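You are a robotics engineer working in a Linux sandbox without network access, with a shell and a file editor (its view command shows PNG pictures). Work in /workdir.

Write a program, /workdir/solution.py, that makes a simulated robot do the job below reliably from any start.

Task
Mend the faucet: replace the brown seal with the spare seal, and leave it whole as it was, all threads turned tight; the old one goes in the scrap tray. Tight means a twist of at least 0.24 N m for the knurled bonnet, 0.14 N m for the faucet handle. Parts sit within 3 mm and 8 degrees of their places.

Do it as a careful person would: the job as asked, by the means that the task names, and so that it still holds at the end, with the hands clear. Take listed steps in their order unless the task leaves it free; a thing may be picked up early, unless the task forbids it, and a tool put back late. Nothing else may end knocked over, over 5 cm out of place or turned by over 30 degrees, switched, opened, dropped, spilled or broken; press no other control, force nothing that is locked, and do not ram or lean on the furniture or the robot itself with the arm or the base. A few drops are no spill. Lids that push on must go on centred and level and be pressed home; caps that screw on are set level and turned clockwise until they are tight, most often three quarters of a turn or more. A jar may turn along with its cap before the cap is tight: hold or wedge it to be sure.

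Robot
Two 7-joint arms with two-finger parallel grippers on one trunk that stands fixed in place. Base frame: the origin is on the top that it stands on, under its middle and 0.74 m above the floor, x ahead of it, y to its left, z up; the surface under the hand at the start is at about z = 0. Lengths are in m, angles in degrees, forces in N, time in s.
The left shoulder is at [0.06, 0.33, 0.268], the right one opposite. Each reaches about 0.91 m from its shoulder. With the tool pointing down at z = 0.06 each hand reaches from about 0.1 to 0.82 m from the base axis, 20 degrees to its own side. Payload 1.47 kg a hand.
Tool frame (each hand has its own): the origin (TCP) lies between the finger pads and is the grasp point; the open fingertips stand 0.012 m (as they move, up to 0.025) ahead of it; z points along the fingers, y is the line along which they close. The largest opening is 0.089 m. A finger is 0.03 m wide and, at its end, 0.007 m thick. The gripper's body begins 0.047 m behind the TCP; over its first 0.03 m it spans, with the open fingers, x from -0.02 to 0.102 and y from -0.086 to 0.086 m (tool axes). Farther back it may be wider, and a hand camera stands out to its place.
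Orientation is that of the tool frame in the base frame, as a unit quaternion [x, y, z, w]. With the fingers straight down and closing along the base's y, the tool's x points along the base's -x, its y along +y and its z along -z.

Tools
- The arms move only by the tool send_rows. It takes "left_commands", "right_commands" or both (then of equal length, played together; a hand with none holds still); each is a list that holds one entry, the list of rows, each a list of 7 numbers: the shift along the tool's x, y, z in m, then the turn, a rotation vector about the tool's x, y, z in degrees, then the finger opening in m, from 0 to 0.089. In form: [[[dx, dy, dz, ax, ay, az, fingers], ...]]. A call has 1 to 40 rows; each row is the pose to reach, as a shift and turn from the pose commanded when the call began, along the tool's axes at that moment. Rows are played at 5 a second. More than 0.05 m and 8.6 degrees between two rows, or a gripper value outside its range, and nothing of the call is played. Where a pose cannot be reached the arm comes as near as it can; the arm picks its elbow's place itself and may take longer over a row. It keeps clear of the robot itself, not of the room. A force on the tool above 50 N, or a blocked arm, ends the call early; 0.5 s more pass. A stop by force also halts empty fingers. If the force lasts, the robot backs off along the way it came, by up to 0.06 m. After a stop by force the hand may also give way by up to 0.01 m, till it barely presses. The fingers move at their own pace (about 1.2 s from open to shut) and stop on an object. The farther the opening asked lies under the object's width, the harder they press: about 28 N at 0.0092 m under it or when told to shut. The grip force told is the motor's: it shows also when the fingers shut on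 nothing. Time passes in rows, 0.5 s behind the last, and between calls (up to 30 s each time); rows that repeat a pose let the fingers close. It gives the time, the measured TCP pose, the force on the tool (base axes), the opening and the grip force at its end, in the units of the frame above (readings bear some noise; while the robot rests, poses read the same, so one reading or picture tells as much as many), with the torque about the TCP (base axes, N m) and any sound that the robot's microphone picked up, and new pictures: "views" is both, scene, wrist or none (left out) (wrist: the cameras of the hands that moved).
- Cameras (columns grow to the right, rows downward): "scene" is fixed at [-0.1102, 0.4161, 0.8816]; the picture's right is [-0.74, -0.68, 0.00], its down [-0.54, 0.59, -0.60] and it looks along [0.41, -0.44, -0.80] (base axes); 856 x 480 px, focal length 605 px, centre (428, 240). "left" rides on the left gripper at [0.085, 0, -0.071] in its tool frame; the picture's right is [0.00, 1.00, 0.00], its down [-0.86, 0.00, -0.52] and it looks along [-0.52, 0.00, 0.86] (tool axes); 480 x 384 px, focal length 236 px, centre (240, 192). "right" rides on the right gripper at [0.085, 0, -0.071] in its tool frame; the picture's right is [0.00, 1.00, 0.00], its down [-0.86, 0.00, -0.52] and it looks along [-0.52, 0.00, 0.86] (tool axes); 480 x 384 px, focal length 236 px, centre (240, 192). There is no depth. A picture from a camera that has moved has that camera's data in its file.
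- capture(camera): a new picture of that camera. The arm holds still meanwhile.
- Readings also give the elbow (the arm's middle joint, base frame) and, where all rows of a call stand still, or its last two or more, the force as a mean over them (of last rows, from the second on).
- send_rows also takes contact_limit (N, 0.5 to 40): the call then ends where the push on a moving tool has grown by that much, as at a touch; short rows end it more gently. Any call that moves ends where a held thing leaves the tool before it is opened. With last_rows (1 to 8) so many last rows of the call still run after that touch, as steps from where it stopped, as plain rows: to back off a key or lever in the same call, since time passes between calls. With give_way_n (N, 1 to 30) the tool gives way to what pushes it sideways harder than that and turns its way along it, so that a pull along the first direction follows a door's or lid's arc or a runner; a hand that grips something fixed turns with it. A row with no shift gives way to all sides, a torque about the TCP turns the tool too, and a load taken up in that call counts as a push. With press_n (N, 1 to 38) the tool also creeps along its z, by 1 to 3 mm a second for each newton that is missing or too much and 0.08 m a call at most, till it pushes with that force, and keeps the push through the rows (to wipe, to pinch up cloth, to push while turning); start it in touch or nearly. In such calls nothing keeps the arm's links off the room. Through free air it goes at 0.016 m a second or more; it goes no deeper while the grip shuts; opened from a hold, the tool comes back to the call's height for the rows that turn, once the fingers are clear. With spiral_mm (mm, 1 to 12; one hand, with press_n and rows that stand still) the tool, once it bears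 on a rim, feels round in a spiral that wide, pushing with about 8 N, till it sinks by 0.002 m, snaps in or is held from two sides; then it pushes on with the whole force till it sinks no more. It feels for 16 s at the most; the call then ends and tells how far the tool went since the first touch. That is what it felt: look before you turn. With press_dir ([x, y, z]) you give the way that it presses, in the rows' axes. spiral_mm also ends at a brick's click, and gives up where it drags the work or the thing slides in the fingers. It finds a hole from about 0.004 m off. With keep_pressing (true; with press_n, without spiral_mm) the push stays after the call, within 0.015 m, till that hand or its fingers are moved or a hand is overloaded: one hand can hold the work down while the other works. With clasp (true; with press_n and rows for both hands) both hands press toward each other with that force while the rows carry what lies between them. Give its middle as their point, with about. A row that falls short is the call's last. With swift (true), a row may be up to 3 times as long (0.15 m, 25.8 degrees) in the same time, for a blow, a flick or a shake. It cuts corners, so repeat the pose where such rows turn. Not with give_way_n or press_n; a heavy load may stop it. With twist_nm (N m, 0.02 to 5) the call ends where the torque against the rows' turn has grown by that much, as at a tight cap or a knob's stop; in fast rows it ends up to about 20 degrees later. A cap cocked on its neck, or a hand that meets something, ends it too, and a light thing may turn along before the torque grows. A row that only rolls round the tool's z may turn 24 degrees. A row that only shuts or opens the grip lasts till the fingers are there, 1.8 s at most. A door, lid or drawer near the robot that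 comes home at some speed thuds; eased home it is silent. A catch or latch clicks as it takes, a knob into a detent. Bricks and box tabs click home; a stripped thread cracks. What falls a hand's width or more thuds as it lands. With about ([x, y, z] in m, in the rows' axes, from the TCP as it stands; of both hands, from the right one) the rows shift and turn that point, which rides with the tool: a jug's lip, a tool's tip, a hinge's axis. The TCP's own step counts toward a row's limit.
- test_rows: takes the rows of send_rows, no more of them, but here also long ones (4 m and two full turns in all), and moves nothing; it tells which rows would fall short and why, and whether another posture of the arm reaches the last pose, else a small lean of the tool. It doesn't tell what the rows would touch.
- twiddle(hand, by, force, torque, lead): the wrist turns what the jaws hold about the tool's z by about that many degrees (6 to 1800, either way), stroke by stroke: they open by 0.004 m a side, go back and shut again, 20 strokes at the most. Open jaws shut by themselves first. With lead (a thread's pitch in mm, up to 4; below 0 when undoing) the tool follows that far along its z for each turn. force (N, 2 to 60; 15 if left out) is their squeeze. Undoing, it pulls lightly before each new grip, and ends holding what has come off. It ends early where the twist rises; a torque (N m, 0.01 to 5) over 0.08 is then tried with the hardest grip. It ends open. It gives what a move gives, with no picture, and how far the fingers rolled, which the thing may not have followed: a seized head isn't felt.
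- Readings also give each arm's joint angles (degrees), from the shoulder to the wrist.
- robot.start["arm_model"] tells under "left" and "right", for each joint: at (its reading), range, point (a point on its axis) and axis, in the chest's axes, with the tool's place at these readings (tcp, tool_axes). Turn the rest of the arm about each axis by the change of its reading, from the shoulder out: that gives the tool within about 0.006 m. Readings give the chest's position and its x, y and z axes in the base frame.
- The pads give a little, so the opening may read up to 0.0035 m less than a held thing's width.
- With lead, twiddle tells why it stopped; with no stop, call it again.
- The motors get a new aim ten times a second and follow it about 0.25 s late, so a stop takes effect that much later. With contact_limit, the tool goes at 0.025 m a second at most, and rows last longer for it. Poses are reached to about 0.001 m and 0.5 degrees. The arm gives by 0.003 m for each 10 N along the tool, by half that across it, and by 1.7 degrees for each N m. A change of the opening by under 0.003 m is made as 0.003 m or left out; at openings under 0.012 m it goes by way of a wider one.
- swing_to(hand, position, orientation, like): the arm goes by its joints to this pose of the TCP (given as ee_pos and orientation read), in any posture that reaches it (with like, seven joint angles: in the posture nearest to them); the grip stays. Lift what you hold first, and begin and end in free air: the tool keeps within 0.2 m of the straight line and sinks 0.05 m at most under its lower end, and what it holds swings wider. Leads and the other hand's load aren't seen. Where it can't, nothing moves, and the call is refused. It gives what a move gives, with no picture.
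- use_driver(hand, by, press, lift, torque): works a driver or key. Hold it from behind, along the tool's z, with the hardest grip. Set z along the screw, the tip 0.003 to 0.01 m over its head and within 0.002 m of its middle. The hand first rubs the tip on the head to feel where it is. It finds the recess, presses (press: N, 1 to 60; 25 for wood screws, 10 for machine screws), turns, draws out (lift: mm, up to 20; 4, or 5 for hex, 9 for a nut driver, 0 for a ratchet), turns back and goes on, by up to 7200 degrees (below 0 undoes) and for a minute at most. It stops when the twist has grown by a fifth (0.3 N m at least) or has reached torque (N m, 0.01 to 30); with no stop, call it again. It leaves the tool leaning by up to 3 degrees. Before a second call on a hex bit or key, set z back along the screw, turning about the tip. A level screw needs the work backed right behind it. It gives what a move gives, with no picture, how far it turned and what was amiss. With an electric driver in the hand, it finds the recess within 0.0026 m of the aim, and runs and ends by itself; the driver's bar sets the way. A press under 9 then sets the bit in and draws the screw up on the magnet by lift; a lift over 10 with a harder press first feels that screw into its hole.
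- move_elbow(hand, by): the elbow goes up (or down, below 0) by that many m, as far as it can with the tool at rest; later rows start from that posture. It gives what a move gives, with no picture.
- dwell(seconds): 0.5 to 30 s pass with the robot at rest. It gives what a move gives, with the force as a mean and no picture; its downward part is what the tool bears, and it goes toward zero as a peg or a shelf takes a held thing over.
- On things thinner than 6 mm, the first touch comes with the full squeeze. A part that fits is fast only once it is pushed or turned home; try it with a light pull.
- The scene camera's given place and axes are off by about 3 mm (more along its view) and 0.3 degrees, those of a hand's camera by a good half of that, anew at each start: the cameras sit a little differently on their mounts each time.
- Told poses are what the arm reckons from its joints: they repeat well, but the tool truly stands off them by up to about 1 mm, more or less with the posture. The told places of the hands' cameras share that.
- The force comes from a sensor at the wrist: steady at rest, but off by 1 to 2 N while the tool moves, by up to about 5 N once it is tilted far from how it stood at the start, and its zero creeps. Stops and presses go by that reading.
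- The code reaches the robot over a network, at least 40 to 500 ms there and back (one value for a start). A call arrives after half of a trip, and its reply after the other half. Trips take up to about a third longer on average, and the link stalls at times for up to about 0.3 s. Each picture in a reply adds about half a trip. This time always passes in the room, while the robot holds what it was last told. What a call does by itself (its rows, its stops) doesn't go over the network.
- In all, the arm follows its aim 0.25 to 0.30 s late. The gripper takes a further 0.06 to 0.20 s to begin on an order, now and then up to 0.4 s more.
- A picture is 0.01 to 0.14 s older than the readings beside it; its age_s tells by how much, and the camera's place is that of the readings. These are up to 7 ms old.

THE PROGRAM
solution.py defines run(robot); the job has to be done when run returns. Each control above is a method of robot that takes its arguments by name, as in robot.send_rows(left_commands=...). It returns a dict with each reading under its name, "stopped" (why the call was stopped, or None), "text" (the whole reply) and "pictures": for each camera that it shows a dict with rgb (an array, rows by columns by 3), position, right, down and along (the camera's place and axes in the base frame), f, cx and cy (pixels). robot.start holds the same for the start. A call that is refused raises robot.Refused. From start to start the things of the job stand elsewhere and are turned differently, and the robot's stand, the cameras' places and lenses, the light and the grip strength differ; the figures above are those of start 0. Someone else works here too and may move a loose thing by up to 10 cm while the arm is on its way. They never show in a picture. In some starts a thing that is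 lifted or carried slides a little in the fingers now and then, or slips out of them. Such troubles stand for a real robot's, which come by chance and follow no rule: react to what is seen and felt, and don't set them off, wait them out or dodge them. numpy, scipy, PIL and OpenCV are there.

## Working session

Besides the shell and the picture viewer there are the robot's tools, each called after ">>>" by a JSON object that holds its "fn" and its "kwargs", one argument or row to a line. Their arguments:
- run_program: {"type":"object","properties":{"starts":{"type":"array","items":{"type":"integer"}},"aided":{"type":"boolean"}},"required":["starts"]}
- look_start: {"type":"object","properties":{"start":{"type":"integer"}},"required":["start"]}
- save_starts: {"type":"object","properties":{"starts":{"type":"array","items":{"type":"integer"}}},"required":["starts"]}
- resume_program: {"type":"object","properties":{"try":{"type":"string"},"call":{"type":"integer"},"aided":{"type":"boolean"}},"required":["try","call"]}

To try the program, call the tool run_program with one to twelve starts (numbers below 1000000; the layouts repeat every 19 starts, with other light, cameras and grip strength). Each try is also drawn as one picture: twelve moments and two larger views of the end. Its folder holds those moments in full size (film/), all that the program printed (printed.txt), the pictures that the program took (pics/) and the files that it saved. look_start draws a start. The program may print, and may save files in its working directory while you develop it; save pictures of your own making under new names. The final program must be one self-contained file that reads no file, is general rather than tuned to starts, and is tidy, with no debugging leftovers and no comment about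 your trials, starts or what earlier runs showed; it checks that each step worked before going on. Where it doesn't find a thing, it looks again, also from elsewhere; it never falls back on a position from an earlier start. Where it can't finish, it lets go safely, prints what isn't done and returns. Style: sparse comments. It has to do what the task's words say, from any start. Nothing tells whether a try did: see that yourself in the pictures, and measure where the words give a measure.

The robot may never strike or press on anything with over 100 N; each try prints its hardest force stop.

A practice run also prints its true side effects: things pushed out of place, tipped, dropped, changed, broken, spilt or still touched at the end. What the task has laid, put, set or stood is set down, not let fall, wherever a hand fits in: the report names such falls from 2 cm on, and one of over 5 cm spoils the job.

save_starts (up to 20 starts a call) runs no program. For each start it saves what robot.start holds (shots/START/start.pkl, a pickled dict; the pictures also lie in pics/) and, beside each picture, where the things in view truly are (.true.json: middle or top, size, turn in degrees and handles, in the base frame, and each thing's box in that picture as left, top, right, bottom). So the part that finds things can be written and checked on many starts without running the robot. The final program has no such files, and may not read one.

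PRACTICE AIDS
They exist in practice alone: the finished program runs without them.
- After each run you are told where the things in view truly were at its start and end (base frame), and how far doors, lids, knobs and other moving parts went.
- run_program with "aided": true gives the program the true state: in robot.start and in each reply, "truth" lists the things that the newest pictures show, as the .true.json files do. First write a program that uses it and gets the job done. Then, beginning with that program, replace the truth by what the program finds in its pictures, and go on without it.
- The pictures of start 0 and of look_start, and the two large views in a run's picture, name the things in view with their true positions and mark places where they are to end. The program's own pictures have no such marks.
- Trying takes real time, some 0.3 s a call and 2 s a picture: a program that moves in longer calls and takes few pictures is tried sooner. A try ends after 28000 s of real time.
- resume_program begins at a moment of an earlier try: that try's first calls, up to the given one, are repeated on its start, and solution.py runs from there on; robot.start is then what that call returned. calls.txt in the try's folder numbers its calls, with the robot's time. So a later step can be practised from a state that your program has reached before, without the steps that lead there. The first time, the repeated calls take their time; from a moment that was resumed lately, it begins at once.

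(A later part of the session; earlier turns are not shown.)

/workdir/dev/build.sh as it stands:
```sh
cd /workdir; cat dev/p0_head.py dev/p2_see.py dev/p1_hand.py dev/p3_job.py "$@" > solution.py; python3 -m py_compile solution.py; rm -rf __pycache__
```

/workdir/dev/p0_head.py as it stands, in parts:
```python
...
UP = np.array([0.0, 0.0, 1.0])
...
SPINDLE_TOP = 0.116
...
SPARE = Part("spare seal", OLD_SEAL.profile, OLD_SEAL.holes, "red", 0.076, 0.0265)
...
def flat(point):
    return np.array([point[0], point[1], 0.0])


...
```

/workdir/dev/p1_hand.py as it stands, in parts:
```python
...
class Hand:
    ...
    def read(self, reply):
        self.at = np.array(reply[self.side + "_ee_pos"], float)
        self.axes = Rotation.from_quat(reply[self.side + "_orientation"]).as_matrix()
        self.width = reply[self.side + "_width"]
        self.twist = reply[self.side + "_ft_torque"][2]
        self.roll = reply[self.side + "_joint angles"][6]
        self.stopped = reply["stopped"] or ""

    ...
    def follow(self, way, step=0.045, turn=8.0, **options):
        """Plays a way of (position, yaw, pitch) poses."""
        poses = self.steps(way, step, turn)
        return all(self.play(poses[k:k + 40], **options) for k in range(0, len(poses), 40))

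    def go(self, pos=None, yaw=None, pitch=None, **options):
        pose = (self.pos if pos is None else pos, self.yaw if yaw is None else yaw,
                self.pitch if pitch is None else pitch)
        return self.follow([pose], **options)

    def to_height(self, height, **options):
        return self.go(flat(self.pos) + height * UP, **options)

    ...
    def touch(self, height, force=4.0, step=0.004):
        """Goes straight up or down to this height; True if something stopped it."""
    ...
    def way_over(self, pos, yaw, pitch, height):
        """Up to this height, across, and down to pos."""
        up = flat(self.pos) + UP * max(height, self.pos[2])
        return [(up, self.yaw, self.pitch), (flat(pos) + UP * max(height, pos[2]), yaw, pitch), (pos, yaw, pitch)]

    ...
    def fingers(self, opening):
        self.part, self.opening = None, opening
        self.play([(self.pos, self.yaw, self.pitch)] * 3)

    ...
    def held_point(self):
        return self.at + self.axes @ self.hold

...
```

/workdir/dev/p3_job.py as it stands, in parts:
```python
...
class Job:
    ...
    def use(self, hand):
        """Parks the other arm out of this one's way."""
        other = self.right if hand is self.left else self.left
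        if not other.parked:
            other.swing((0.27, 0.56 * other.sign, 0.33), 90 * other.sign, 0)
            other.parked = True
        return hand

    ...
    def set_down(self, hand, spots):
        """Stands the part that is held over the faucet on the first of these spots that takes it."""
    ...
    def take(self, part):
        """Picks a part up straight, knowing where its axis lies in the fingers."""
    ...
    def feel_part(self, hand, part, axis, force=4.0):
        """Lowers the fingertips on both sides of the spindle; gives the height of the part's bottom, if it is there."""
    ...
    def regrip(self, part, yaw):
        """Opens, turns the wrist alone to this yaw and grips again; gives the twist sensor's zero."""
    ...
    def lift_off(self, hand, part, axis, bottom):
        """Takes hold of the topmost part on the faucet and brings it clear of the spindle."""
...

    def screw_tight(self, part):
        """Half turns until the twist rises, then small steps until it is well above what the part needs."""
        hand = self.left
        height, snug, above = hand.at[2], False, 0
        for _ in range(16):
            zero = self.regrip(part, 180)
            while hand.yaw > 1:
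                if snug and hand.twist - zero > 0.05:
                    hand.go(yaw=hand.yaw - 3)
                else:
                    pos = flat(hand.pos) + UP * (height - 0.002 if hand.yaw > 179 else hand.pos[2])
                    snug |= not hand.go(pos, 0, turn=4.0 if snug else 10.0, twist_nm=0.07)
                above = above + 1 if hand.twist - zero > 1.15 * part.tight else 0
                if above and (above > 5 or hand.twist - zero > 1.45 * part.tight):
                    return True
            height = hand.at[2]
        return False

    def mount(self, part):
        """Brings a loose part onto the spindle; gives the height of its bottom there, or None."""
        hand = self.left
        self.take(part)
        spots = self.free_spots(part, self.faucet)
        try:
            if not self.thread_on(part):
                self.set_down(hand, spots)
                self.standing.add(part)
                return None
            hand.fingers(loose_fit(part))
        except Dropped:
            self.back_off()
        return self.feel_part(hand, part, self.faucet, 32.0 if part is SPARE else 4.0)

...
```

>>> {"fn": "run_program", "kwargs": {
  "starts": [0],
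  "aided": true
}}

```text
start 0: the program ran to its end; ended at 4216 s after 3954 calls; force stops 0; side effects: none; picture: runs/025_start0/film.png
truly, at the start (base frame, m): spare seal middle [0.264, 0.3, 0.015], turned -166.0 degrees; knurled bonnet middle [0.27, 0.045, 0.08], turned -90.0 degrees; faucet handle middle [0.27, 0.045, 0.14], turned -90.0 degrees; scrap top [0.29, -0.255, 0.004], turned -90.0 degrees; faucet leaflet middle [0.512, 0.123, 0.133], turned -77.0 degrees; scrap tray middle [0.29, -0.255, 0.01], turned -90.0 degrees
truly, at the end (base frame, m): knurled bonnet middle [0.27, 0.045, 0.081], turned 104.0 degrees; faucet handle middle [0.27, 0.045, 0.14], turned -118.0 degrees; brown seal middle [0.29, -0.255, 0.009], turned -73.0 degrees; scrap top [0.29, -0.255, 0.004], turned -90.0 degrees; scrap tray middle [0.29, -0.255, 0.01], turned -90.0 degrees
The faucet is mended.
```

```bash
cd /workdir; awk '/^[0-9]/{t=$1} /^==|#/{print t, $0}' runs/025_start0/log.txt | cut -c1-130 | head -120
```

```text
9.2   # find_faucet 0.71 [269.4, 46.6, 140.0] ax[0.0, 0.0, 1.0] lv0.105 0.1s
12.6 == feel_axis faucet handle
41.5 == feel_axis -> [270.   44.8   0. ]
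41.5   # likely_places spare seal[[0.264, 0.303], [0.612, 0.12], [0.612, 0.231], [0.612, 0.321], [0.252, -0.033]] 0.0s
44.3   # find_loose spare seal 0.99 [263.3, 300.9, 14.5] ax[0.0, 0.0, 1.0] lv0.01 0.1s
44.3 == shift spare seal
61.3 == shift -> None
63.4   # find_loose spare seal 1.00 [139.7, 114.4, 4.5] ax[0.0, 0.0, 1.0] lv0.0 0.1s
63.4 == take_off faucet handle
147.3 == take_off -> None
148.6   # find_loose faucet handle 0.77 [258.4, -73.9, 35.0] ax[0.0, 0.0, 1.0] lv0.0 0.1s
148.6 == take_off knurled bonnet
244.2 == take_off -> None
245.7   # find_loose knurled bonnet 0.90 [137.9, -112.9, 16.5] ax[0.0, 0.0, 1.0] lv0.0 0.3s
245.7 == take_off white pressure ring
260.5 == take_off -> None
262.0   # find_loose white pressure ring 0.94 [390.2, -82.8, 4.0] ax[0.0, 0.0, 1.0] lv0.0 0.1s
262.0 == scrap brown seal
269.8   # find_tray 0.15 [275.0, -480.0, 20.0] ax[1.0, 0.0, 0.0] lv0.0 1.3s
269.8   # find_tray 0.66 [290.0, -255.0, 20.0] ax[1.0, 0.0, 0.0] lv0.0 1.3s
269.8   # find_tray 0.15 [380.0, -490.0, 20.0] ax[0.0, 1.0, 0.0] lv0.0 1.2s
269.8   # find_tray 0.47 [300.0, -255.0, 20.0] ax[-0.94, 0.34, 0.0] lv0.0 1.3s
277.0   # find_tray 0.78 [290.0, -255.0, 20.0] ax[1.0, 0.0, 0.0] lv0.0 0.5s
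277.0 == feel_axis brown seal
307.1 == feel_axis -> [269.9  45.    0. ]
307.1 == take_off brown seal
338.0 == take_off -> None
339.5   # find_loose brown seal 0.82 [289.8, -255.9, 4.5] ax[0.0, 0.0, 1.0] lv0.0 0.1s
344.6   # find_tray 0.70 [290.0, -255.0, 20.0] ax[1.0, 0.0, 0.0] lv0.0 0.5s
344.6 == scrap -> None
344.6 == put_on spare seal
347.2 == take spare seal
351.1   # find_loose spare seal 1.00 [139.9, 114.4, 4.5] ax[0.0, 0.0, 1.0] lv0.0 0.1s
363.8 == take -> [-0.2 -0.1 26.1]
363.8 == thread_on spare seal
370.9 == thread_on -> True
372.5 == feel_part spare seal
378.3 == feel_part -> 35.9
378.3 == take_off spare seal
401.4 == take_off -> None
401.4 == take spare seal
402.8   # find_loose spare seal 1.00 [138.9, 114.5, 4.5] ax[0.0, 0.0, 1.0] lv0.0 0.1s
414.6 == take -> [ 0.35  0.05 26.7 ]
414.6 == thread_on spare seal
426.5 == thread_on -> True
428.6 == feel_part spare seal
436.0 == feel_part -> -0.2
436.0 == put_on -> None
436.0 == put_on white pressure ring
436.0 == take white pressure ring
438.5   # find_loose white pressure ring 0.94 [389.8, -82.4, 4.0] ax[0.0, 0.0, 1.0] lv0.0 0.1s
450.1 == take -> [-0.25  0.11 26.5 ]
450.1 == thread_on white pressure ring
457.9 == thread_on -> True
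459.5 == feel_part white pressure ring
465.7 == feel_part -> 0.0
465.7 == put_on -> None
465.7 == put_on knurled bonnet
465.7 == take knurled bonnet
468.6   # find_loose knurled bonnet 0.89 [137.7, -113.3, 16.5] ax[0.0, 0.0, 1.0] lv0.0 0.3s
481.4 == take -> [-0.1   0.07 34.4 ]
481.4 == thread_on knurled bonnet
493.4 == thread_on -> True
495.0 == feel_part knurled bonnet
502.4 == feel_part -> 4.6
507.2 == screw_tight knurled bonnet
613.6 == screw_tight -> True
615.2 == feel_part knurled bonnet
627.2 == feel_part -> 0.2
627.2 == put_on -> None
627.2 == put_on faucet handle
627.2 == take faucet handle
629.7   # find_loose faucet handle 0.78 [258.2, -73.9, 35.0] ax[0.0, 0.0, 1.0] lv0.0 0.1s
637.1 == take -> [ 0.38  0.11 54.9 ]
637.1 == thread_on faucet handle
644.6 == thread_on -> True
646.2 == feel_part faucet handle
651.9 == feel_part -> 3.2
656.8 == screw_tight faucet handle
3123.2 == screw_tight -> False
3124.9 == feel_part faucet handle
3130.8 == feel_part -> -1.5
3130.8 == take_off faucet handle
3212.2 == take_off -> None
3212.2 == take faucet handle
3213.7   # find_loose faucet handle 0.77 [258.8, -74.2, 35.0] ax[0.0, 0.0, 1.0] lv0.0 0.1s
3223.9 == take -> [-0.    0.11 54.8 ]
3223.9 == thread_on faucet handle
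3231.3 == thread_on -> True
3233.0 == feel_part faucet handle
3238.6 == feel_part -> 3.2
3243.5 == screw_tight faucet handle
3771.5 == DROPPED in screw_tight
3774.4 == feel_part faucet handle
3780.6 == feel_part -> -1.0
3780.6 == take_off faucet handle
3858.8 == take_off -> None
3858.8 == take faucet handle
3860.2   # find_loose faucet handle 0.79 [257.8, -73.3, 35.0] ax[0.0, 0.0, 1.0] lv0.0 0.1s
3867.9 == take -> [ 3.00e-02 -1.10e-01  5.52e+01]
3867.9 == thread_on faucet handle
3875.2 == thread_on -> True
3876.9 == feel_part faucet handle
3882.6 == feel_part -> 3.3
3887.4 == screw_tight faucet handle
4202.4 == screw_tight -> True
4204.1 == feel_part faucet handle
4209.9 == feel_part -> -1.3
4209.9 == put_on -> None
```

```bash
cd /workdir; f=runs/025_start0/log.txt; sh_(){ awk -v a=$1 -v b=$2 '/^[0-9]/{t=$1} t>=a&&t<=b' $f | sed 's/the force on the tool changed by a/STOP/; s/<[a-z_<]*//' | cut -c1-130; }; sh_ 364 379; echo; sh_ 414 436; echo; sh_ 575 615; echo; sh_ 700 760
```

```text
366.3 l thread_on [270.8, 45.8, 152.1] y0 w20.1 F[0.2, 0.2, 0.2] t0.01  | spare [271, 46, 131] y143 t0
367.2 l settle [270.6, 44.2, 152.2] y0 w20.1 F[0.0, 0.8, 0.0] t0.0  | spare [271, 44, 131] y143 t0
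368.0 l settle [269.9, 45.0, 151.8] y0 w20.1 F[0.0, 0.6, 0.3] t0.0  | spare [270, 45, 131] y143 t0
370.9 l to_height [270.7, 44.8, 126.6] y0 w21.1 F[3.2, -3.7, -8.7] t-0.01 STOP | spare [271, 45, 115] y156 t20
== thread_on -> True
372.5 l fingers [269.1, 44.8, 130.5] y0 w38.4 F[0.2, 0.5, -0.2] t0.0 
== feel_part spare seal
373.7 l feel_part [268.9, 45.3, 161.0] y0 w38.4 F[0.3, 0.6, 0.0] t0.0 
375.4 l fingers [268.9, 45.3, 161.0] y0 w14.3 F[-0.1, 0.1, 0.3] t0.0 
377.5 l to_height [269.2, 44.1, 146.1] y0 w14.3 F[-0.5, 0.9, 3.3] t0.01 STOP | spare [271, 45, 115] y155 t20
378.3 l to_height [269.0, 45.6, 149.1] y0 w14.3 F[0.2, 0.5, 0.1] t0.0 
== feel_part -> 35.9
== take_off spare seal

414.6 l fingers [139.4, 112.7, 26.7] y-0 w18.7 F[0.3, 0.5, 0.4] t0.01 
== take -> [ 0.35  0.05 26.7 ]
== thread_on spare seal
417.1 l thread_on [269.9, 45.0, 154.1] y-0 w18.7 F[0.1, 0.5, 0.1] t0.0  | spare [269, 45, 132] y157 t0
417.9 l settle [270.2, 44.1, 154.2] y-0 w18.7 F[0.0, 0.4, 0.1] t0.01  | spare [270, 44, 132] y157 t0
418.8 l settle [269.2, 45.2, 154.1] y-0 w18.7 F[0.1, 0.4, 0.2] t0.0  | spare [269, 45, 132] y157 t0
419.6 l settle [270.9, 44.9, 153.9] y-0 w18.7 F[0.0, 0.5, 0.3] t0.0  | spare [271, 45, 132] y158 t0
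422.1 l to_height [270.7, 45.0, 134.3] y-0 w21.1 F[1.6, -1.7, -5.5] t0.0 STOP | spare [270, 45, 115] y157 t3
423.1 l to_height [270.9, 44.6, 142.4] y-0 w21.1 F[0.2, 0.6, 0.0] t0.01  | spare [270, 44, 123] y157 t3
423.9 l thread_on [269.2, 44.7, 141.6] y-0 w21.1 F[-0.1, 0.6, 0.4] t0.0  | spare [268, 45, 123] y157 t3
426.5 l to_height [270.6, 45.1, 119.7] y0 w21.1 F[3.6, 0.0, -4.7] t0.0 STOP | spare [270, 45, 101] y157 t3
== thread_on -> True
428.6 l fingers [270.6, 45.1, 119.7] y-0 w38.8 F[0.2, 0.5, 0.4] t0.01 
== feel_part spare seal
429.8 l feel_part [269.5, 44.6, 159.9] y-0 w38.8 F[0.0, 0.6, 0.2] t0.0 
431.6 l fingers [269.5, 44.5, 159.8] y-0 w15.0 F[0.0, 0.5, 0.0] t-0.01 
435.2 l to_height [269.3, 43.7, 110.0] y-0 w14.3 F[-0.9, 1.4, 3.2] t0.0 STOP | spare [270, 44, 81] y158 t0
436.0 l to_height [269.4, 44.0, 113.6] y-0 w15.0 F[0.0, 0.3, 0.1] t-0.02 
== feel_part -> -0.2
== put_on -> None
== put_on white pressure ring
== take white pressure ring

575.5 l screw_tight [270.1, 45.2, 95.1] y0 w34.7 F[-1.3, 1.0, 4.0] t0.01  | knurl [270, 45, 81] y-87 t0
577.2 l fingers [270.0, 45.0, 93.9] y0 w50.3 F[-0.1, 0.0, 0.7] t-0.01 
579.8 l roll_to [269.7, 45.1, 93.6] y-180 w50.3 F[-0.1, -0.1, 0.3] t0.0 
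581.6 l fingers [269.7, 45.0, 93.8] y-180 w34.7 F[-0.3, 0.0, 0.7] t-0.03 
588.6 l screw_tight [270.1, 45.2, 93.1] y21 w34.7 F[0.2, 0.3, 0.9] t-0.13 the torque grew by the amount aske | white [270, 45, 89]
589.5 l screw_tight [270.1, 45.2, 93.1] y20 w34.7 F[0.0, 0.5, 1.1] t-0.12 the torque grew by the amount aske
590.4 l screw_tight [270.1, 45.2, 93.1] y20 w34.7 F[0.2, 0.1, 0.6] t-0.11 the torque grew by the amount aske
591.2 l screw_tight [270.3, 45.3, 93.1] y19 w34.7 F[0.7, 0.4, 0.9] t-0.14 the torque grew by the amount aske
592.1 l screw_tight [270.3, 45.3, 93.1] y19 w34.7 F[0.2, 0.5, 0.8] t-0.15 the torque grew by the amount aske | knurl [270, 45, 81]
593.0 l screw_tight [270.3, 45.3, 93.1] y18 w34.7 F[0.3, 0.1, 0.5] t-0.15 the torque grew by the amount aske
593.9 l screw_tight [270.4, 45.3, 93.1] y17 w34.7 F[0.2, 0.6, 0.9] t-0.18 the torque grew by the amount aske
594.8 l screw_tight [270.5, 45.3, 93.1] y17 w34.7 F[0.5, 0.7, 0.8] t-0.15 the torque grew by the amount aske | white [270, 45, 89]
595.7 l screw_tight [270.6, 45.3, 93.1] y16 w34.7 F[0.2, 0.2, 0.7] t-0.13 the torque grew by the amount aske
596.6 l screw_tight [270.6, 45.4, 93.1] y16 w34.7 F[0.4, 0.2, 0.5] t-0.16 the torque grew by the amount aske
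597.5 l screw_tight [270.8, 45.3, 93.3] y15 w34.7 F[0.1, 0.7, 0.9] t-0.13 the torque grew by the amount aske | knurl [270, 45, 81]
598.4 l screw_tight [270.8, 45.3, 93.3] y15 w34.3 F[0.0, 0.3, 0.9] t-0.12 the torque grew by the amount aske
599.3 l screw_tight [270.7, 45.2, 93.3] y14 w34.0 F[-0.6, 0.6, 1.9] t-0.03 the torque grew by the amount aske | knurl [270, 45, 81
600.8 l screw_tight [270.5, 45.1, 93.3] y3 w34.0 F[-1.1, -0.1, 0.9] t-0.09 the torque grew by the amount aske | white [270, 45, 89
601.7 l screw_tight [270.1, 44.9, 93.3] y3 w34.0 F[-1.5, -0.1, 1.3] t-0.16 the torque grew by the amount aske | knurl [270, 45, 81
602.6 l screw_tight [270.2, 44.8, 93.3] y2 w34.0 F[0.2, 0.1, 0.4] t-0.17 the torque grew by the amount aske | knurl [270, 45, 81] 
603.5 l screw_tight [270.2, 44.8, 93.3] y2 w34.0 F[0.3, 0.3, 0.5] t-0.24 the torque grew by the amount aske | knurl [270, 45, 81] 
604.4 l screw_tight [270.2, 44.8, 93.3] y1 w34.0 F[0.4, 0.0, 0.4] t-0.19 the torque grew by the amount aske
605.4 l screw_tight [270.2, 44.8, 93.3] y1 w34.0 F[-0.2, 0.5, 0.7] t-0.1 the torque grew by the amount aske
606.4 l screw_tight [270.2, 44.8, 93.3] y1 w34.0 F[-0.3, 0.0, 1.0] t-0.01 the torque grew by the amount aske
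607.3 l screw_tight [270.2, 44.8, 93.3] y1 w33.7 F[0.4, 0.3, 0.6] t0.04 the torque grew by the amount aske | knurl [270, 45, 81] y
608.5 l fingers [270.2, 44.9, 93.2] y1 w50.3 F[0.2, 0.1, 0.4] t0.0 
611.0 l roll_to [270.1, 44.7, 93.0] y-179 w50.3 F[-0.1, 0.2, 0.5] t-0.01 
612.8 l fingers [270.0, 44.9, 92.9] y-180 w34.0 F[0.0, 1.0, 1.0] t0.08 
613.6 l screw_tight [270.0, 44.9, 92.9] y178 w34.0 F[-0.2, 0.3, 0.6] t0.37  | knurl [270, 45, 81] y104 t0
== screw_tight -> True

701.7 l fingers [270.0, 44.8, 159.9] y0 w46.9 F[0.2, 0.1, 0.6] t0.0 
704.3 l roll_to [269.4, 44.6, 158.2] y-180 w46.9 F[0.2, 0.2, 0.6] t0.0 
705.1 l settle [269.5, 44.7, 158.1] y-180 w46.9 F[0.4, 0.4, 0.4] t0.0 
706.0 l settle [270.3, 45.6, 157.9] y-180 w46.9 F[0.3, 0.2, 0.5] t0.0 
706.8 l settle [270.3, 44.0, 157.8] y-180 w46.9 F[0.2, 0.4, 0.6] t0.0 
708.6 l fingers [270.4, 44.9, 157.7] y-180 w29.9 F[0.3, 0.7, 0.5] t0.02 
714.2 l screw_tight [269.5, 44.8, 157.0] y0 w29.9 F[-2.6, 3.9, 0.3] t0.03  | fauce [270, 45, 141] y-88 t0
715.9 l fingers [270.1, 44.1, 158.3] y0 w46.9 F[0.2, 0.0, 0.6] t0.0 
718.5 l roll_to [270.8, 44.9, 158.0] y-179 w46.9 F[0.2, 0.4, 0.4] t-0.01 
719.3 l settle [269.9, 44.3, 157.9] y-180 w46.9 F[0.3, 0.3, 0.4] t0.0 
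720.1 l settle [270.0, 44.3, 157.9] y-180 w46.9 F[0.5, 0.4, 0.4] t0.0 
722.0 l fingers [269.8, 45.0, 157.9] y-180 w30.3 F[0.1, 0.7, 0.4] t0.01 
727.2 l screw_tight [270.0, 44.9, 157.3] y-0 w30.3 F[-1.2, 2.6, 5.6] t0.03  | fauce [270, 45, 140] y91 t0
729.2 l fingers [270.0, 44.9, 157.3] y-0 w46.9 F[0.4, 0.0, 0.3] t0.01 
731.9 l roll_to [269.9, 45.5, 155.1] y-180 w46.9 F[0.4, 0.2, 0.2] t-0.01 
732.7 l settle [269.9, 43.8, 155.2] y-180 w46.9 F[0.5, 0.6, 0.3] t0.0 
733.5 l settle [270.2, 45.1, 155.0] y-180 w46.9 F[0.4, 0.3, 0.4] t0.0 
735.4 l fingers [270.2, 44.7, 155.2] y-180 w29.9 F[-0.1, 0.1, 0.7] t0.0 
741.6 l screw_tight [269.8, 44.7, 154.5] y21 w29.9 F[-0.1, 0.5, 0.5] t-0.11 the torque grew by the amount aske | fauce [270, 45, 1
742.5 l screw_tight [269.8, 44.7, 154.5] y20 w29.9 F[0.1, 0.7, 0.5] t-0.11 the torque grew by the amount aske | fauce [270, 45, 14
743.4 l screw_tight [269.8, 44.7, 154.5] y19 w29.9 F[0.3, 0.2, 0.4] t-0.14 the torque grew by the amount aske | fauce [270, 45, 14
744.3 l screw_tight [269.8, 44.7, 154.5] y18 w29.9 F[0.3, 0.2, 0.4] t-0.13 the torque grew by the amount aske | fauce [270, 45, 14
745.3 l screw_tight [269.8, 44.7, 154.5] y17 w29.9 F[0.4, 0.4, 0.7] t-0.15 the torque grew by the amount aske | fauce [270, 45, 14
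746.2 l screw_tight [269.8, 44.7, 154.5] y17 w29.9 F[0.6, 0.4, 0.4] t-0.17 the torque grew by the amount aske | fauce [270, 45, 14
747.1 l screw_tight [269.8, 44.7, 154.5] y16 w29.9 F[0.4, 0.3, 0.8] t-0.15 the torque grew by the amount aske
748.1 l screw_tight [269.8, 44.7, 154.5] y16 w29.9 F[0.2, 0.4, 0.9] t-0.17 the torque grew by the amount aske | fauce [270, 45, 14
749.0 l screw_tight [269.8, 44.7, 154.5] y15 w29.9 F[0.3, 0.3, 0.7] t-0.17 the torque grew by the amount aske
749.9 l screw_tight [269.8, 44.7, 154.5] y15 w29.9 F[0.1, 0.5, 0.6] t-0.18 the torque grew by the amount aske | fauce [270, 45, 14
750.8 l screw_tight [269.8, 44.7, 154.5] y14 w29.9 F[0.0, 0.5, 0.7] t-0.17 the torque grew by the amount aske
751.7 l screw_tight [269.8, 44.7, 154.5] y13 w29.9 F[0.0, 0.4, 0.6] t-0.19 the torque grew by the amount aske | fauce [270, 45, 14
752.6 l screw_tight [269.8, 44.7, 154.5] y13 w29.9 F[0.6, 0.5, 0.9] t-0.18 the torque grew by the amount aske
753.5 l screw_tight [269.8, 44.7, 154.5] y13 w29.9 F[0.6, 0.5, 0.4] t-0.18 the torque grew by the amount aske | fauce [270, 45, 14
754.4 l screw_tight [269.8, 44.7, 154.5] y12 w29.9 F[0.5, 0.4, 0.7] t-0.19 the torque grew by the amount aske
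755.3 l screw_tight [269.8, 44.7, 154.5] y11 w29.9 F[0.1, 0.5, 0.7] t-0.21 the torque grew by the amount aske | fauce [270, 45, 14
756.2 l screw_tight [269.8, 44.7, 154.5] y10 w29.9 F[0.6, 0.2, 0.7] t-0.22 the torque grew by the amount aske | fauce [270, 45, 14
757.1 l screw_tight [269.7, 44.7, 154.5] y9 w29.9 F[0.7, 0.6, 0.8] t-0.22 the torque grew by the amount aske | fauce [270, 45, 140
758.1 l screw_tight [269.7, 44.7, 154.5] y8 w29.9 F[0.6, 0.5, 0.7] t-0.24 the torque grew by the amount aske | fauce [270, 45, 140
759.0 l screw_tight [269.7, 44.7, 154.5] y8 w29.9 F[0.3, 0.3, 0.5] t-0.13 the torque grew by the amount aske | fauce [270, 45, 140
759.9 l screw_tight [269.6, 45.0, 154.5] y7 w29.9 F[0.3, 0.3, 0.4] t-0.25 the torque grew by the amount aske
```

```bash
cd /workdir; python3 - <<'E'
s=open('dev/p3_job.py').read()
a=s.index('    def screw_tight'); b=s.index('    def mount')
s=s[:a]+'''    def screw_tight(self, part):
        """Half turns until the twist rises, then small steps until it is well above what the part needs."""
        hand = self.left
        height, slack = hand.at[2], 5
        for _ in range(14):
            zero, above = self.regrip(part, 180), 0
            while hand.yaw > -10 and (slack < 5 or hand.yaw > 1):
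                if slack < 5:
                    hand.go(yaw=hand.yaw - 3)
                    twist = hand.twist - zero
                    slack = 0 if twist > 0.06 else slack + 1
                    above = above + 1 if twist > 1.15 * part.tight else 0
                    if above > 5 or twist > 1.45 * part.tight:
                        return True
                elif not hand.go(flat(hand.pos) + UP * (height - 0.002 * (hand.yaw > 179)), 0, turn=10.0, twist_nm=0.07):
                    slack, height = 0, hand.pos[2]
            height = hand.at[2]
        return False

'''+s[b:]
open('dev/p3_job.py','w').write(s)
E
grep -n "" runs/025_start0/calls.txt | awk -F'[ :]+' '$0 ~ / 34[4-9]\./' | cut -c1-160 | head; head -3 runs/025_start0/calls.txt | cut -c1-200;  f=runs/025_start0/log.txt; sh_(){ awk -v a=$1 -v b=$2 '/^[0-9]/{t=$1} t>=a&&t<=b' $f | sed 's/the force on the tool changed by a/STOP/; s/<[a-z_<]*//' | cut -c1-130; }; sh_ 305 340; sh_ 351 364;  sh_ 450 466; sh_ 481 503; sh_ 637 652
```

```text
210:210 344.6 s swing_to
211:211 344.6 s capture
212:212 347.2 s swing_to
213:213 347.3 s test_rows
1 2.7 s swing_to
2 4.0 s send_rows
3 5.3 s swing_to
305.4 r fingers [269.5, 45.0, 102.3] y-0 w22.8 F[-0.3, -0.9, 0.2] t-0.01 
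307.1 r fingers [269.5, 45.0, 102.3] y-0 w38.8 F[-0.4, -0.6, 0.2] t-0.01 
== feel_axis -> [269.9  45.    0. ]
== take_off brown seal
308.0 r hold_on_faucet [269.5, 45.0, 102.3] y-0 w38.8 F[-0.5, -0.3, 0.0] t-0.01 
309.8 r fingers [269.4, 45.0, 102.3] y-0 w22.8 F[-0.5, -0.4, 0.3] t-0.01 
318.4 r lift_off [269.7, 44.3, 119.8] y-40 w22.8 F[0.5, 1.1, -9.0] t-0.05 
327.0 r lift_off [270.1, 45.3, 142.5] y-40 w22.8 F[-0.4, -0.1, -0.3] t-0.01 
330.9 r lift_off [269.6, 44.8, 150.4] y-0 w22.1 F[-0.7, 0.2, 0.0] t-0.01 
333.7 r lower [289.2, -255.9, 46.7] y-0 w22.1 F[-0.3, 0.0, 0.2] t-0.01 
335.6 r to_height [289.4, -254.9, 29.0] y-0 w22.1 F[-0.2, -0.3, 0.6] t-0.01 STOP
337.2 r fingers [289.4, -254.9, 29.0] y-0 w39.1 F[-0.5, -0.3, 0.2] t-0.01 
338.0 r let_go [289.7, -255.3, 69.4] y-0 w39.1 F[-0.5, -0.3, 0.6] t-0.01 
== take_off -> None
339.5 r inspect [289.7, -255.3, 140.2] y-0 w59.8 F[-0.5, 0.1, 0.1] t-0.01 
  # find_loose brown seal 0.82 [289.8, -255.9, 4.5] ax[0.0, 0.0, 1.0] lv0.0 0.1s
351.1 l inspect [141.8, 114.4, 139.6] y0 w59.8 F[0.4, 0.4, 0.5] t0.01 
  # find_loose spare seal 1.00 [139.9, 114.4, 4.5] ax[0.0, 0.0, 1.0] lv0.0 0.1s
355.2 l take [141.9, 113.7, 47.3] y90 w42.8 F[0.0, 0.4, 0.3] t0.01 
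356.9 l to_height [142.0, 113.4, 25.9] y90 w42.8 F[0.0, 0.2, 0.2] t-0.01 
358.8 l fingers [141.9, 113.4, 25.9] y90 w19.7 F[0.1, 0.7, 0.8] t0.0  | spare [142, 113, 5] y143 t0
360.4 l fingers [141.9, 113.4, 25.9] y90 w39.1 F[0.3, 0.5, 0.0] t-0.01 
362.0 l roll_to [141.7, 113.4, 26.0] y-0 w39.1 F[0.2, 0.5, 0.0] t-0.01 
363.8 l fingers [141.7, 113.4, 26.1] y0 w20.1 F[0.1, 0.3, 0.6] t-0.01 
== take -> [-0.2 -0.1 26.1]
== thread_on spare seal
450.1 l fingers [389.1, -84.1, 26.5] y-0 w22.8 F[0.0, 0.4, 0.7] t0.0 
== take -> [-0.25  0.11 26.5 ]
== thread_on white pressure ring
452.8 l thread_on [268.9, 44.8, 152.9] y-0 w22.8 F[0.2, 0.2, 0.4] t0.0  | white [269, 45, 131] y-90 t0
453.6 l settle [268.8, 44.9, 152.9] y-0 w22.8 F[0.3, 0.3, 0.4] t0.0 
454.4 l settle [270.2, 45.0, 153.0] y-0 w22.8 F[-0.1, 0.5, 0.4] t-0.01  | white [271, 45, 131] y-90 t0
455.2 l settle [270.1, 45.1, 152.9] y-0 w22.8 F[0.2, 0.2, 0.4] t0.0  | white [270, 45, 131] y-90 t0
457.9 l to_height [269.6, 44.3, 130.2] y-0 w22.8 F[0.2, 0.4, 0.9] t-0.01 STOP | white [270, 44, 108] y-90 t0
== thread_on -> True
459.5 l fingers [269.6, 44.3, 130.1] y-0 w38.8 F[0.3, 0.3, 0.3] t0.0  | white [270, 45, 89] y-89 t0
== feel_part white pressure ring
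460.7 l feel_part [269.0, 44.9, 156.0] y-0 w38.8 F[0.3, 0.1, 0.4] t-0.01 
462.4 l fingers [269.0, 44.9, 156.0] y-0 w15.0 F[0.2, 0.2, 0.4] t-0.01 
464.9 l to_height [268.8, 44.6, 118.2] y-0 w15.3 F[0.0, 0.5, 0.4] t-0.01 STOP
465.7 l to_height [269.1, 44.6, 122.4] y-0 w15.0 F[0.2, 0.0, 0.5] t-0.01 
== feel_part -> 0.0
== put_on -> None
== put_on knurled bonnet
== take knurled bonnet
481.4 l fingers [137.5, -114.3, 34.4] y-0 w34.7 F[0.0, 0.0, 0.6] t-0.01  | knurl [138, -114, 17] y92 t0
== take -> [-0.1   0.07 34.4 ]
== thread_on knurled bonnet
484.1 l thread_on [268.9, 45.2, 161.0] y-0 w34.7 F[0.0, 0.5, -0.5] t-0.01  | knurl [269, 45, 143] y92 t0
484.9 l settle [269.6, 44.5, 161.6] y-0 w34.7 F[0.0, 0.0, -0.9] t0.0  | knurl [270, 44, 144] y92 t0
489.4 l to_height [270.1, 44.0, 110.2] y-0 w34.7 F[0.0, 0.6, 0.9] t-0.01 STOP | knurl [270, 44, 93] y92 t0
490.6 l to_height [269.4, 44.6, 117.6] y-0 w34.7 F[0.0, 0.4, -1.0] t0.0  | knurl [270, 44, 100] y92 t0
491.5 l thread_on [270.5, 45.6, 117.0] y-0 w34.7 F[0.1, 0.3, -0.8] t-0.02  | knurl [271, 45, 99] y92 t0
493.4 l to_height [269.9, 45.0, 102.6] y-0 w34.7 F[-0.4, 0.0, 0.7] t0.0 STOP | knurl [270, 45, 85] y93 t0
== thread_on -> True
495.0 l fingers [269.9, 45.0, 102.5] y-0 w50.3 F[-0.2, 0.6, 0.8] t-0.01 
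== feel_part knurled bonnet
496.5 l feel_part [269.6, 44.5, 181.2] y-0 w50.3 F[0.1, 0.4, 0.5] t-0.01 
498.3 l fingers [269.6, 44.5, 181.2] y-0 w15.3 F[-0.2, 0.1, 0.3] t-0.01 
501.5 l to_height [269.2, 45.1, 126.8] y-0 w15.3 F[-0.4, 0.3, 1.5] t-0.01 STOP
502.4 l to_height [269.1, 45.4, 130.8] y-0 w15.3 F[0.1, 0.3, 0.1] t-0.01 
== feel_part -> 4.6
637.1 l fingers [259.6, -75.6, 54.9] y0 w30.3 F[0.2, 0.2, 0.7] t0.0  | fauce [259, -76, 35] y-88 t0
== take -> [ 0.38  0.11 54.9 ]
== thread_on faucet handle
639.6 l thread_on [269.7, 45.8, 181.4] y0 w30.3 F[0.3, 0.2, -0.3] t-0.01  | fauce [269, 46, 161] y-88 t0
640.5 l settle [270.6, 44.7, 182.1] y0 w30.3 F[0.6, 0.1, 0.0] t0.0  | fauce [269, 45, 162] y-88 t0
642.7 l to_height [271.1, 44.9, 163.9] y0 w30.3 F[0.8, 0.6, 0.7] t0.0 STOP | fauce [270, 45, 144] y-88 t0
643.8 l to_height [271.1, 44.9, 163.9] y0 w30.3 F[0.7, 0.3, 0.5] t0.01 STOP
644.6 l to_height [271.1, 44.9, 163.9] y0 w30.3 F[2.8, 2.3, 0.7] t-0.01 
== thread_on -> True
646.2 l fingers [270.2, 44.2, 163.8] y0 w46.9 F[0.3, 0.0, 0.5] t0.0 
== feel_part faucet handle
647.6 l feel_part [269.7, 44.6, 218.0] y0 w46.9 F[0.3, 0.2, 0.5] t0.0 
649.5 l fingers [269.7, 44.6, 218.0] y0 w15.0 F[0.4, 0.1, 0.6] t0.0 
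651.0 l to_height [269.7, 44.6, 203.4] y0 w15.0 F[-0.2, 0.9, 1.7] t0.0 STOP
651.9 l to_height [269.3, 45.1, 207.5] y0 w15.0 F[0.3, 0.0, 0.5] t0.0 
== feel_part -> 3.2
```

```bash
cd /workdir; cat > dev/x1.py <<'E'

def run(robot):
    job=Job(robot); h=job.left
    job.faucet=np.array([.2700,.0448,0]); job.mounted=[]
    job.use(h); job.bias=np.array([-.0006,.0018,0])
    spot=np.array([.140,.114,0.]); job.places[SPARE]=spot.copy(); job.standing.add(SPARE)
    last={}
    send=robot.send_rows
    def spy(**k):
        r=send(**k); last['r']=r; return r
    class R:
        Refused=robot.Refused
        def __getattr__(s,n): return spy if n=='send_rows' else getattr(robot,n)
    h.robot=R()
    def tr():
        for t in last['r'].get('truth') or []:
            if 'spare' in t['name']: return f"c{round((t['centre'][2]-h.at[2])*1000)} t{t['tilt']}"
    for ask in (.016,.0195,.021,0.0):
        for off in ((0,0),(.0008,0),(0,.0008)):
            job.take(SPARE)
            h.fingers(0.03); h.fingers(ask); w0=h.width; gf=last['r']['left_gripper_force']
            g=h.hold[2]
            aim=job.faucet+np.r_[off,0]
            h.follow(h.way_over(aim+UP*(SPINDLE_TOP+.004)-h.frame@h.hold,0,0,SPINDLE_TOP+.02+g))
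            for _ in range(6):
                e=flat(aim-h.held_point())
                if np.linalg.norm(e)<.0003: break
                h.go(h.pos+.6*e)
            out=[]
            for k in range(1,10):
                h.to_height(SPINDLE_TOP+g+.001-.002*k,step=.001)
                F=last['r']['left_wrist_force']; d=(SPINDLE_TOP+g-h.at[2])*1000
                if k==1: out.append(str(np.round((h.held_point()-job.faucet)[:2]*1000,1)))
                out.append(f"{d:.1f}:{F[2]:.0f}N w{h.width*1000:.1f} {tr()}")
                if F[2]>22: break
            print(f"ask {ask} w{w0} gf{gf}"," | ".join(out),flush=True)
            h.follow([(flat(h.pos)+UP*(SPINDLE_TOP+g+.008),0,0)],step=.004)
            if h.width<0.012 or 'c-2' not in tr() and 'c-1' not in tr():
                print('stuck',tr(),h.width); h.fingers(.04); b=job.feel_part(h,SPARE,job.faucet); job.lift_off(h,SPARE,job.faucet,b)
            h.part=SPARE
            job.set_down(h,[spot]); job.standing.add(SPARE)
E
sh dev/build.sh dev/dbg.py dev/x1.py
```

```text
(no output)
```

>>> {"fn": "resume_program", "kwargs": {
  "try": "025_start0",
  "call": 211,
  "aided": true
}}

```text
start 0: the program ran to its end; ended at 840 s after 339 calls; force stops 0; side effects: none; picture: runs/026_start0/film.png
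truly, at the start (base frame, m): spare seal middle [0.264, 0.3, 0.015], turned -166.0 degrees; knurled bonnet middle [0.27, 0.045, 0.08], turned -90.0 degrees; faucet handle middle [0.27, 0.045, 0.14], turned -90.0 degrees; scrap top [0.29, -0.255, 0.004], turned -90.0 degrees; faucet leaflet middle [0.512, 0.123, 0.133], turned -77.0 degrees; scrap tray middle [0.29, -0.255, 0.01], turned -90.0 degrees
truly, at the end (base frame, m): spare seal middle [0.14, 0.114, 0.005], turned 157.0 degrees; white pressure ring middle [0.39, -0.084, 0.004], turned -90.0 degrees; knurled bonnet middle [0.138, -0.115, 0.017], turned 92.0 degrees; faucet handle middle [0.259, -0.075, 0.035], turned -88.0 degrees; brown seal middle [0.29, -0.255, 0.009], turned -73.0 degrees; scrap top [0.29, -0.255, 0.004], turned -90.0 degrees; faucet leaflet middle [0.512, 0.123, 0.133], turned -77.0 degrees; scrap tray middle [0.29, -0.255, 0.01], turned -90.0 degrees
| 2.6:14N w21.1 c-23 t15 | 5.9:12N w21.1 c-20 t19 | 6.4:15N w21.1 c-20 t20 | 10.3:11N w21.1 c-16 t24 | 10.8:15N w21.1 c-16 t24
ask 0.016 w0.0187 gf7.1 [0.5 0.9] | 0.1:1N w18.7 c-23 t0 | 1.0:3N w18.7 c-23 t0 | 2.2:6N w18.7 c-22 t0 | 2.5:8N w18.7 c-23 t1 | 4.7:10N w20.7 c-21 t2 | 5.4:11N w21.1 c-21 t3 | 7.6:11N w21.1 c-21 t3 | 9.7:11N w21.1 c-22 t3 | 12.0:12N w21.1 c-21 t3
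ask 0.0195 w0.0204 gf2.4 [-0.  -0.1] | 0.7:1N w20.4 c-22 t0 | 1.8:3N w20.4 c-22 t1 | 3.5:3N w20.7 c-20 t1 | 4.6:5N w21.1 c-19 t1 | 6.9:5N w21.1 c-18 t3 | 9.0:5N w21.1 c-16 t5 | 11.4:5N w21.1 c-13 t6 | 12.4:5N w21.1 c-12 t6 | 15.0:5N w20.7 c-10 t6
ask 0.0195 w0.0204 gf2.7 [ 0.9 -0.1] | 0.7:2N w20.4 c-22 t1 | 1.7:3N w20.4 c-22 t4 | 4.0:3N w20.4 c-20 t5 | 5.1:5N w21.1 c-19 t6 | 7.3:5N w21.1 c-17 t10 | 9.3:5N w21.1 c-15 t12 | 11.3:5N w21.1 c-14 t12 | 12.8:5N w21.1 c-12 t13 | 14.7:4N w20.7 c-10 t13
ask 0.0195 w0.0204 gf2.5 [-0.1  1. ] | 0.8:1N w20.4 c-22 t0 | 2.2:3N w20.4 c-21 t1 | 3.4:4N w20.7 c-20 t1 | 4.5:6N w21.1 c-19 t1 | 7.4:5N w21.1 c-17 t3 | 9.0:5N w21.1 c-16 t4 | 11.6:5N w21.1 c-13 t4 | 12.7:5N w21.1 c-12 t4 | 14.5:4N w20.7 c-10 t5
ask 0.021 w0.0218 gf0.1 [-0.1 -0.4] | 1.4:1N w21.8 c-136 t0 | 2.4:1N w21.8 c-135 t0 | 4.4:1N w21.8 c-133 t0 | 6.9:0N w21.8 c-130 t0 | 9.0:1N w21.8 c-128 t0 | 10.9:0N w21.8 c-126 t0 | 12.9:1N w21.8 c-124 t0 | 14.8:1N w21.8 c-123 t0 | 17.1:0N w21.8 c-120 t0
ask 0.021 w0.0211 gf2.1 [ 0.9 -0.5] | 0.9:2N w20.7 c-21 t3 | 2.7:2N w20.7 c-21 t3 | 4.7:3N w21.1 c-19 t4 | 6.7:2N w21.1 c-17 t5 | 8.6:2N w21.1 c-15 t6 | 11.0:2N w20.7 c-12 t7 | 12.7:2N w21.1 c-11 t7 | 14.9:2N w20.7 c-8 t8 | 17.1:2N w20.7 c-6 t9
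ask 0.021 w0.0211 gf1.4 [-0.   0.3] | 0.7:2N w20.7 c-22 t0 | 2.6:2N w20.7 c-20 t1 | 4.5:2N w21.1 c-19 t0 | 6.4:2N w21.1 c-17 t1 | 8.6:2N w21.1 c-15 t1 | 10.6:2N w20.7 c-13 t2 | 13.2:2N w20.7 c-10 t2 | 14.1:2N w20.7 c-10 t2 | 16.3:2N w20.7 c-7 t2
ask 0.0 w0.0156 gf28.4 [ 0.4 -0.8] | -0.1:2N w15.6 c-21 t0 | -0.1:8N w15.6 c-21 t0 | 0.0:13N w16.0 c-21 t0 | 0.1:16N w15.6 c-22 t1 | 0.4:20N w16.0 c-22 t2 | 1.6:22N w16.0 c-21 t2
ask 0.0 w0.0156 gf27.9 [ 1.5 -0.3] | -0.1:3N w15.6 c-22 t0 | -0.1:8N w15.6 c-22 t0 | -0.0:12N w16.0 c-22 t0 | 0.2:15N w16.0 c-22 t1 | 0.6:19N w16.0 c-22 t3 | 1.2:21N w16.0 c-21 t4 | 1.9:23N w16.0 c-21 t4
ask 0.0 w0.0156 gf27.7 [-0.1  0.5] | 0.0:3N w15.6 c-22 t0 | 0.0:8N w15.6 c-22 t0 | 0.0:12N w16.0 c-22 t0 | 3.6:9N w19.7 c-22 t0 | 3.8:12N w21.1 c-22 t0 | 5.8:11N w21.1 c-22 t0 | 7.9:11N w21.1 c-22 t0 | 10.3:12N w21.1 c-21 t0 | 12.7:12N w21.1 c-22 t0
```

```bash
cd /workdir; head -3 runs/026_start0/printed.txt | cut -c1-400; grep -n "stuck" runs/026_start0/printed.txt
```

```text
ask 0.016 w0.0197 gf10.0 [0.5 0. ] | 0.6:3N w19.7 c-21 t0 | 1.1:7N w19.0 c-21 t1 | 2.8:6N w22.1 c-20 t5 | 3.8:9N w22.4 c-20 t5 | 5.8:8N w22.1 c-19 t9 | 7.0:10N w21.8 c-18 t11 | 8.6:12N w21.8 c-18 t13 | 9.2:15N w21.1 c-17 t14 | 12.8:12N w21.1 c-15 t17
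ask 0.016 w0.0187 gf7.2 [ 0.9 -0.2] | -1.4:7N w20.7 c-25 t3 | -0.5:8N w21.1 c-24 t4 | 0.2:10N w21.1 c-24 t5 | 1.4:12N w21.1 c-23 t10 | 2.6:14N w21.1 c-23 t15 | 5.9:12N w21.1 c-20 t19 | 6.4:15N w21.1 c-20 t20 | 10.3:11N w21.1 c-16 t24 | 10.8:15N w21.1 c-16 t24
ask 0.016 w0.0187 gf7.1 [0.5 0.9] | 0.1:1N w18.7 c-23 t0 | 1.0:3N w18.7 c-23 t0 | 2.2:6N w18.7 c-22 t0 | 2.5:8N w18.7 c-23 t1 | 4.7:10N w20.7 c-21 t2 | 5.4:11N w21.1 c-21 t3 | 7.6:11N w21.1 c-21 t3 | 9.7:11N w21.1 c-22 t3 | 12.0:12N w21.1 c-21 t3
```

```bash
cd /workdir; python3 - <<'E'
s=open('dev/x1.py').read()
a=s.index('    for ask in')
s=s[:a]+'''    def st(n): 
        F=last['r']['left_wrist_force']; return f"{n} {(SPINDLE_TOP+g-h.at[2])*1000:.1f}:{F[2]:.0f}N w{h.width*1000:.1f} {tr()}"
    for off in ((0,0),(.0007,0),(-.0007,0),(0,.001),(.0012,0),(0,0),(-.0018,0),(0,-.0018),(0,0)):
            job.take(SPARE)
            h.fingers(0.0)
            g=h.hold[2]
            aim=job.faucet+np.r_[off,0]
            h.follow(h.way_over(aim+UP*(SPINDLE_TOP+.006)-h.frame@h.hold,0,0,SPINDLE_TOP+.02+g))
            for _ in range(6):
                e=flat(aim-h.held_point())
                if np.linalg.norm(e)<.0003: break
                h.go(h.pos+.6*e)
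            h.touch(SPINDLE_TOP+g-.008,3.0,.0015)
            out=[str(np.round((h.held_point()-job.faucet)[:2]*1000,1)),st('touch')]
            h.fingers(.019); out.append(st('soft'))
            h.to_height(h.at[2]-.0045,step=.001); out.append(st('push'))
            h.fingers(0.0); out.append(st('hard'))
            if h.width>.0195:
                for k in range(4):
                    h.follow([(flat(job.faucet)+UP*(h.pos[2]-.004),45,0),(flat(job.faucet)+UP*(h.pos[2]-.008),0,0)],turn=8.0); out.append(st('tw'))
                h.fingers(.04); b=job.feel_part(h,SPARE,job.faucet,32.); out.append(f"b{b:.4f} {tr()}"); job.lift_off(h,SPARE,job.faucet,b)
            else:
                h.follow([(flat(h.pos)+UP*(SPINDLE_TOP+g+.008),0,0)],step=.004)
            print(" | ".join(out),flush=True)
            h.part=SPARE
            job.set_down(h,[spot]); job.standing.add(SPARE)
'''
open('dev/x1.py','w').write(s)
E
sh dev/build.sh dev/dbg.py dev/x1.py
```

```text
(no output)
```

>>> {"fn": "resume_program", "kwargs": {
  "try": "025_start0",
  "call": 211,
  "aided": true
}}

```text
start 0: the program crashed; ended at 572 s after 105 calls; force stops 0; side effects: bt seal is still touched; picture: runs/027_start0/film.png
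truly, at the start (base frame, m): spare seal middle [0.264, 0.3, 0.015], turned -166.0 degrees; knurled bonnet middle [0.27, 0.045, 0.08], turned -90.0 degrees; faucet handle middle [0.27, 0.045, 0.14], turned -90.0 degrees; scrap top [0.29, -0.255, 0.004], turned -90.0 degrees; faucet leaflet middle [0.512, 0.123, 0.133], turned -77.0 degrees; scrap tray middle [0.29, -0.255, 0.01], turned -90.0 degrees
truly, at the end (base frame, m): spare seal middle [0.27, 0.045, 0.089], turned 174.0 degrees; knurled bonnet middle [0.138, -0.115, 0.017], turned 92.0 degrees; faucet handle middle [0.259, -0.075, 0.035], turned -88.0 degrees; brown seal middle [0.29, -0.255, 0.009], turned -73.0 degrees; scrap top [0.29, -0.255, 0.004], turned -90.0 degrees; faucet leaflet middle [0.512, 0.123, 0.133], turned -77.0 degrees; scrap tray middle [0.29, -0.255, 0.01], turned -90.0 degrees
[-0.3 -0.2] | touch -0.1:0N w17.7 c-22 t0 | soft -0.4:0N w21.1 c-24 t14 | push 3.5:3N w21.1 c-21 t4 | hard 3.6:3N w22.4 c-21 t4 | tw 8.9:9N w21.8 c-21 t3 | tw 16.2:11N w21.1 c-21 t3 | tw 24.8:10N w21.1 c-20 t3 | tw 32.8:10N w21.1 c-20 t3 | b0.0760 c-33 t0
[0.2 0.2] | touch 2.2:0N w16.0 c-20 t1 | soft 2.3:0N w20.1 c-21 t2 | push 3.8:6N w20.7 c-20 t3 | hard 4.1:7N w21.1 c-19 t3 | tw 11.2:9N w21.1 c-20 t3 | tw 19.3:9N w21.1 c-19 t3 | tw 27.4:8N w21.1 c-19 t3 | tw 35.5:9N w21.1 c-20 t3 | b0.0758 c-33 t0
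Traceback (most recent call last):
  File "solution.py", line 1164, in run
    h.fingers(.04); b=job.feel_part(h,SPARE,job.faucet,32.); out.append(f"b{b:.4f} {tr()}"); job.lift_off(h,SPARE,job.faucet,b)
                                                                                             ~~~~~~~~~~~~^^^^^^^^^^^^^^^^^^^^^^
  File "solution.py", line 929, in lift_off
    free = hand.follow([(hand.pos + 0.006 * (k + 1) * UP, 0 if k % 2 else 60 * hand.sign, 0)
  File "solution.py", line 403, in follow
    return all(self.play(poses[k:k + 40], **options) for k in range(0, len(poses), 40))
  File "solution.py", line 403, in <genexpr>
    return all(self.play(poses[k:k + 40], **options) for k in range(0, len(poses), 40))
               ~~~~~~~~~^^^^^^^^^^^^^^^^^^^^^^^^^^^^
  File "solution.py", line 397, in play
    raise Dropped
<run_path>.Dropped
```

```bash
cd /workdir; head -3 runs/027_start0/printed.txt | cut -c1-400
```

```text
[-0.3 -0.2] | touch -0.1:0N w17.7 c-22 t0 | soft -0.4:0N w21.1 c-24 t14 | push 3.5:3N w21.1 c-21 t4 | hard 3.6:3N w22.4 c-21 t4 | tw 8.9:9N w21.8 c-21 t3 | tw 16.2:11N w21.1 c-21 t3 | tw 24.8:10N w21.1 c-20 t3 | tw 32.8:10N w21.1 c-20 t3 | b0.0760 c-33 t0
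[0.2 0.2] | touch 2.2:0N w16.0 c-20 t1 | soft 2.3:0N w20.1 c-21 t2 | push 3.8:6N w20.7 c-20 t3 | hard 4.1:7N w21.1 c-19 t3 | tw 11.2:9N w21.1 c-20 t3 | tw 19.3:9N w21.1 c-19 t3 | tw 27.4:8N w21.1 c-19 t3 | tw 35.5:9N w21.1 c-20 t3 | b0.0758 c-33 t0
Traceback (most recent call last):
```

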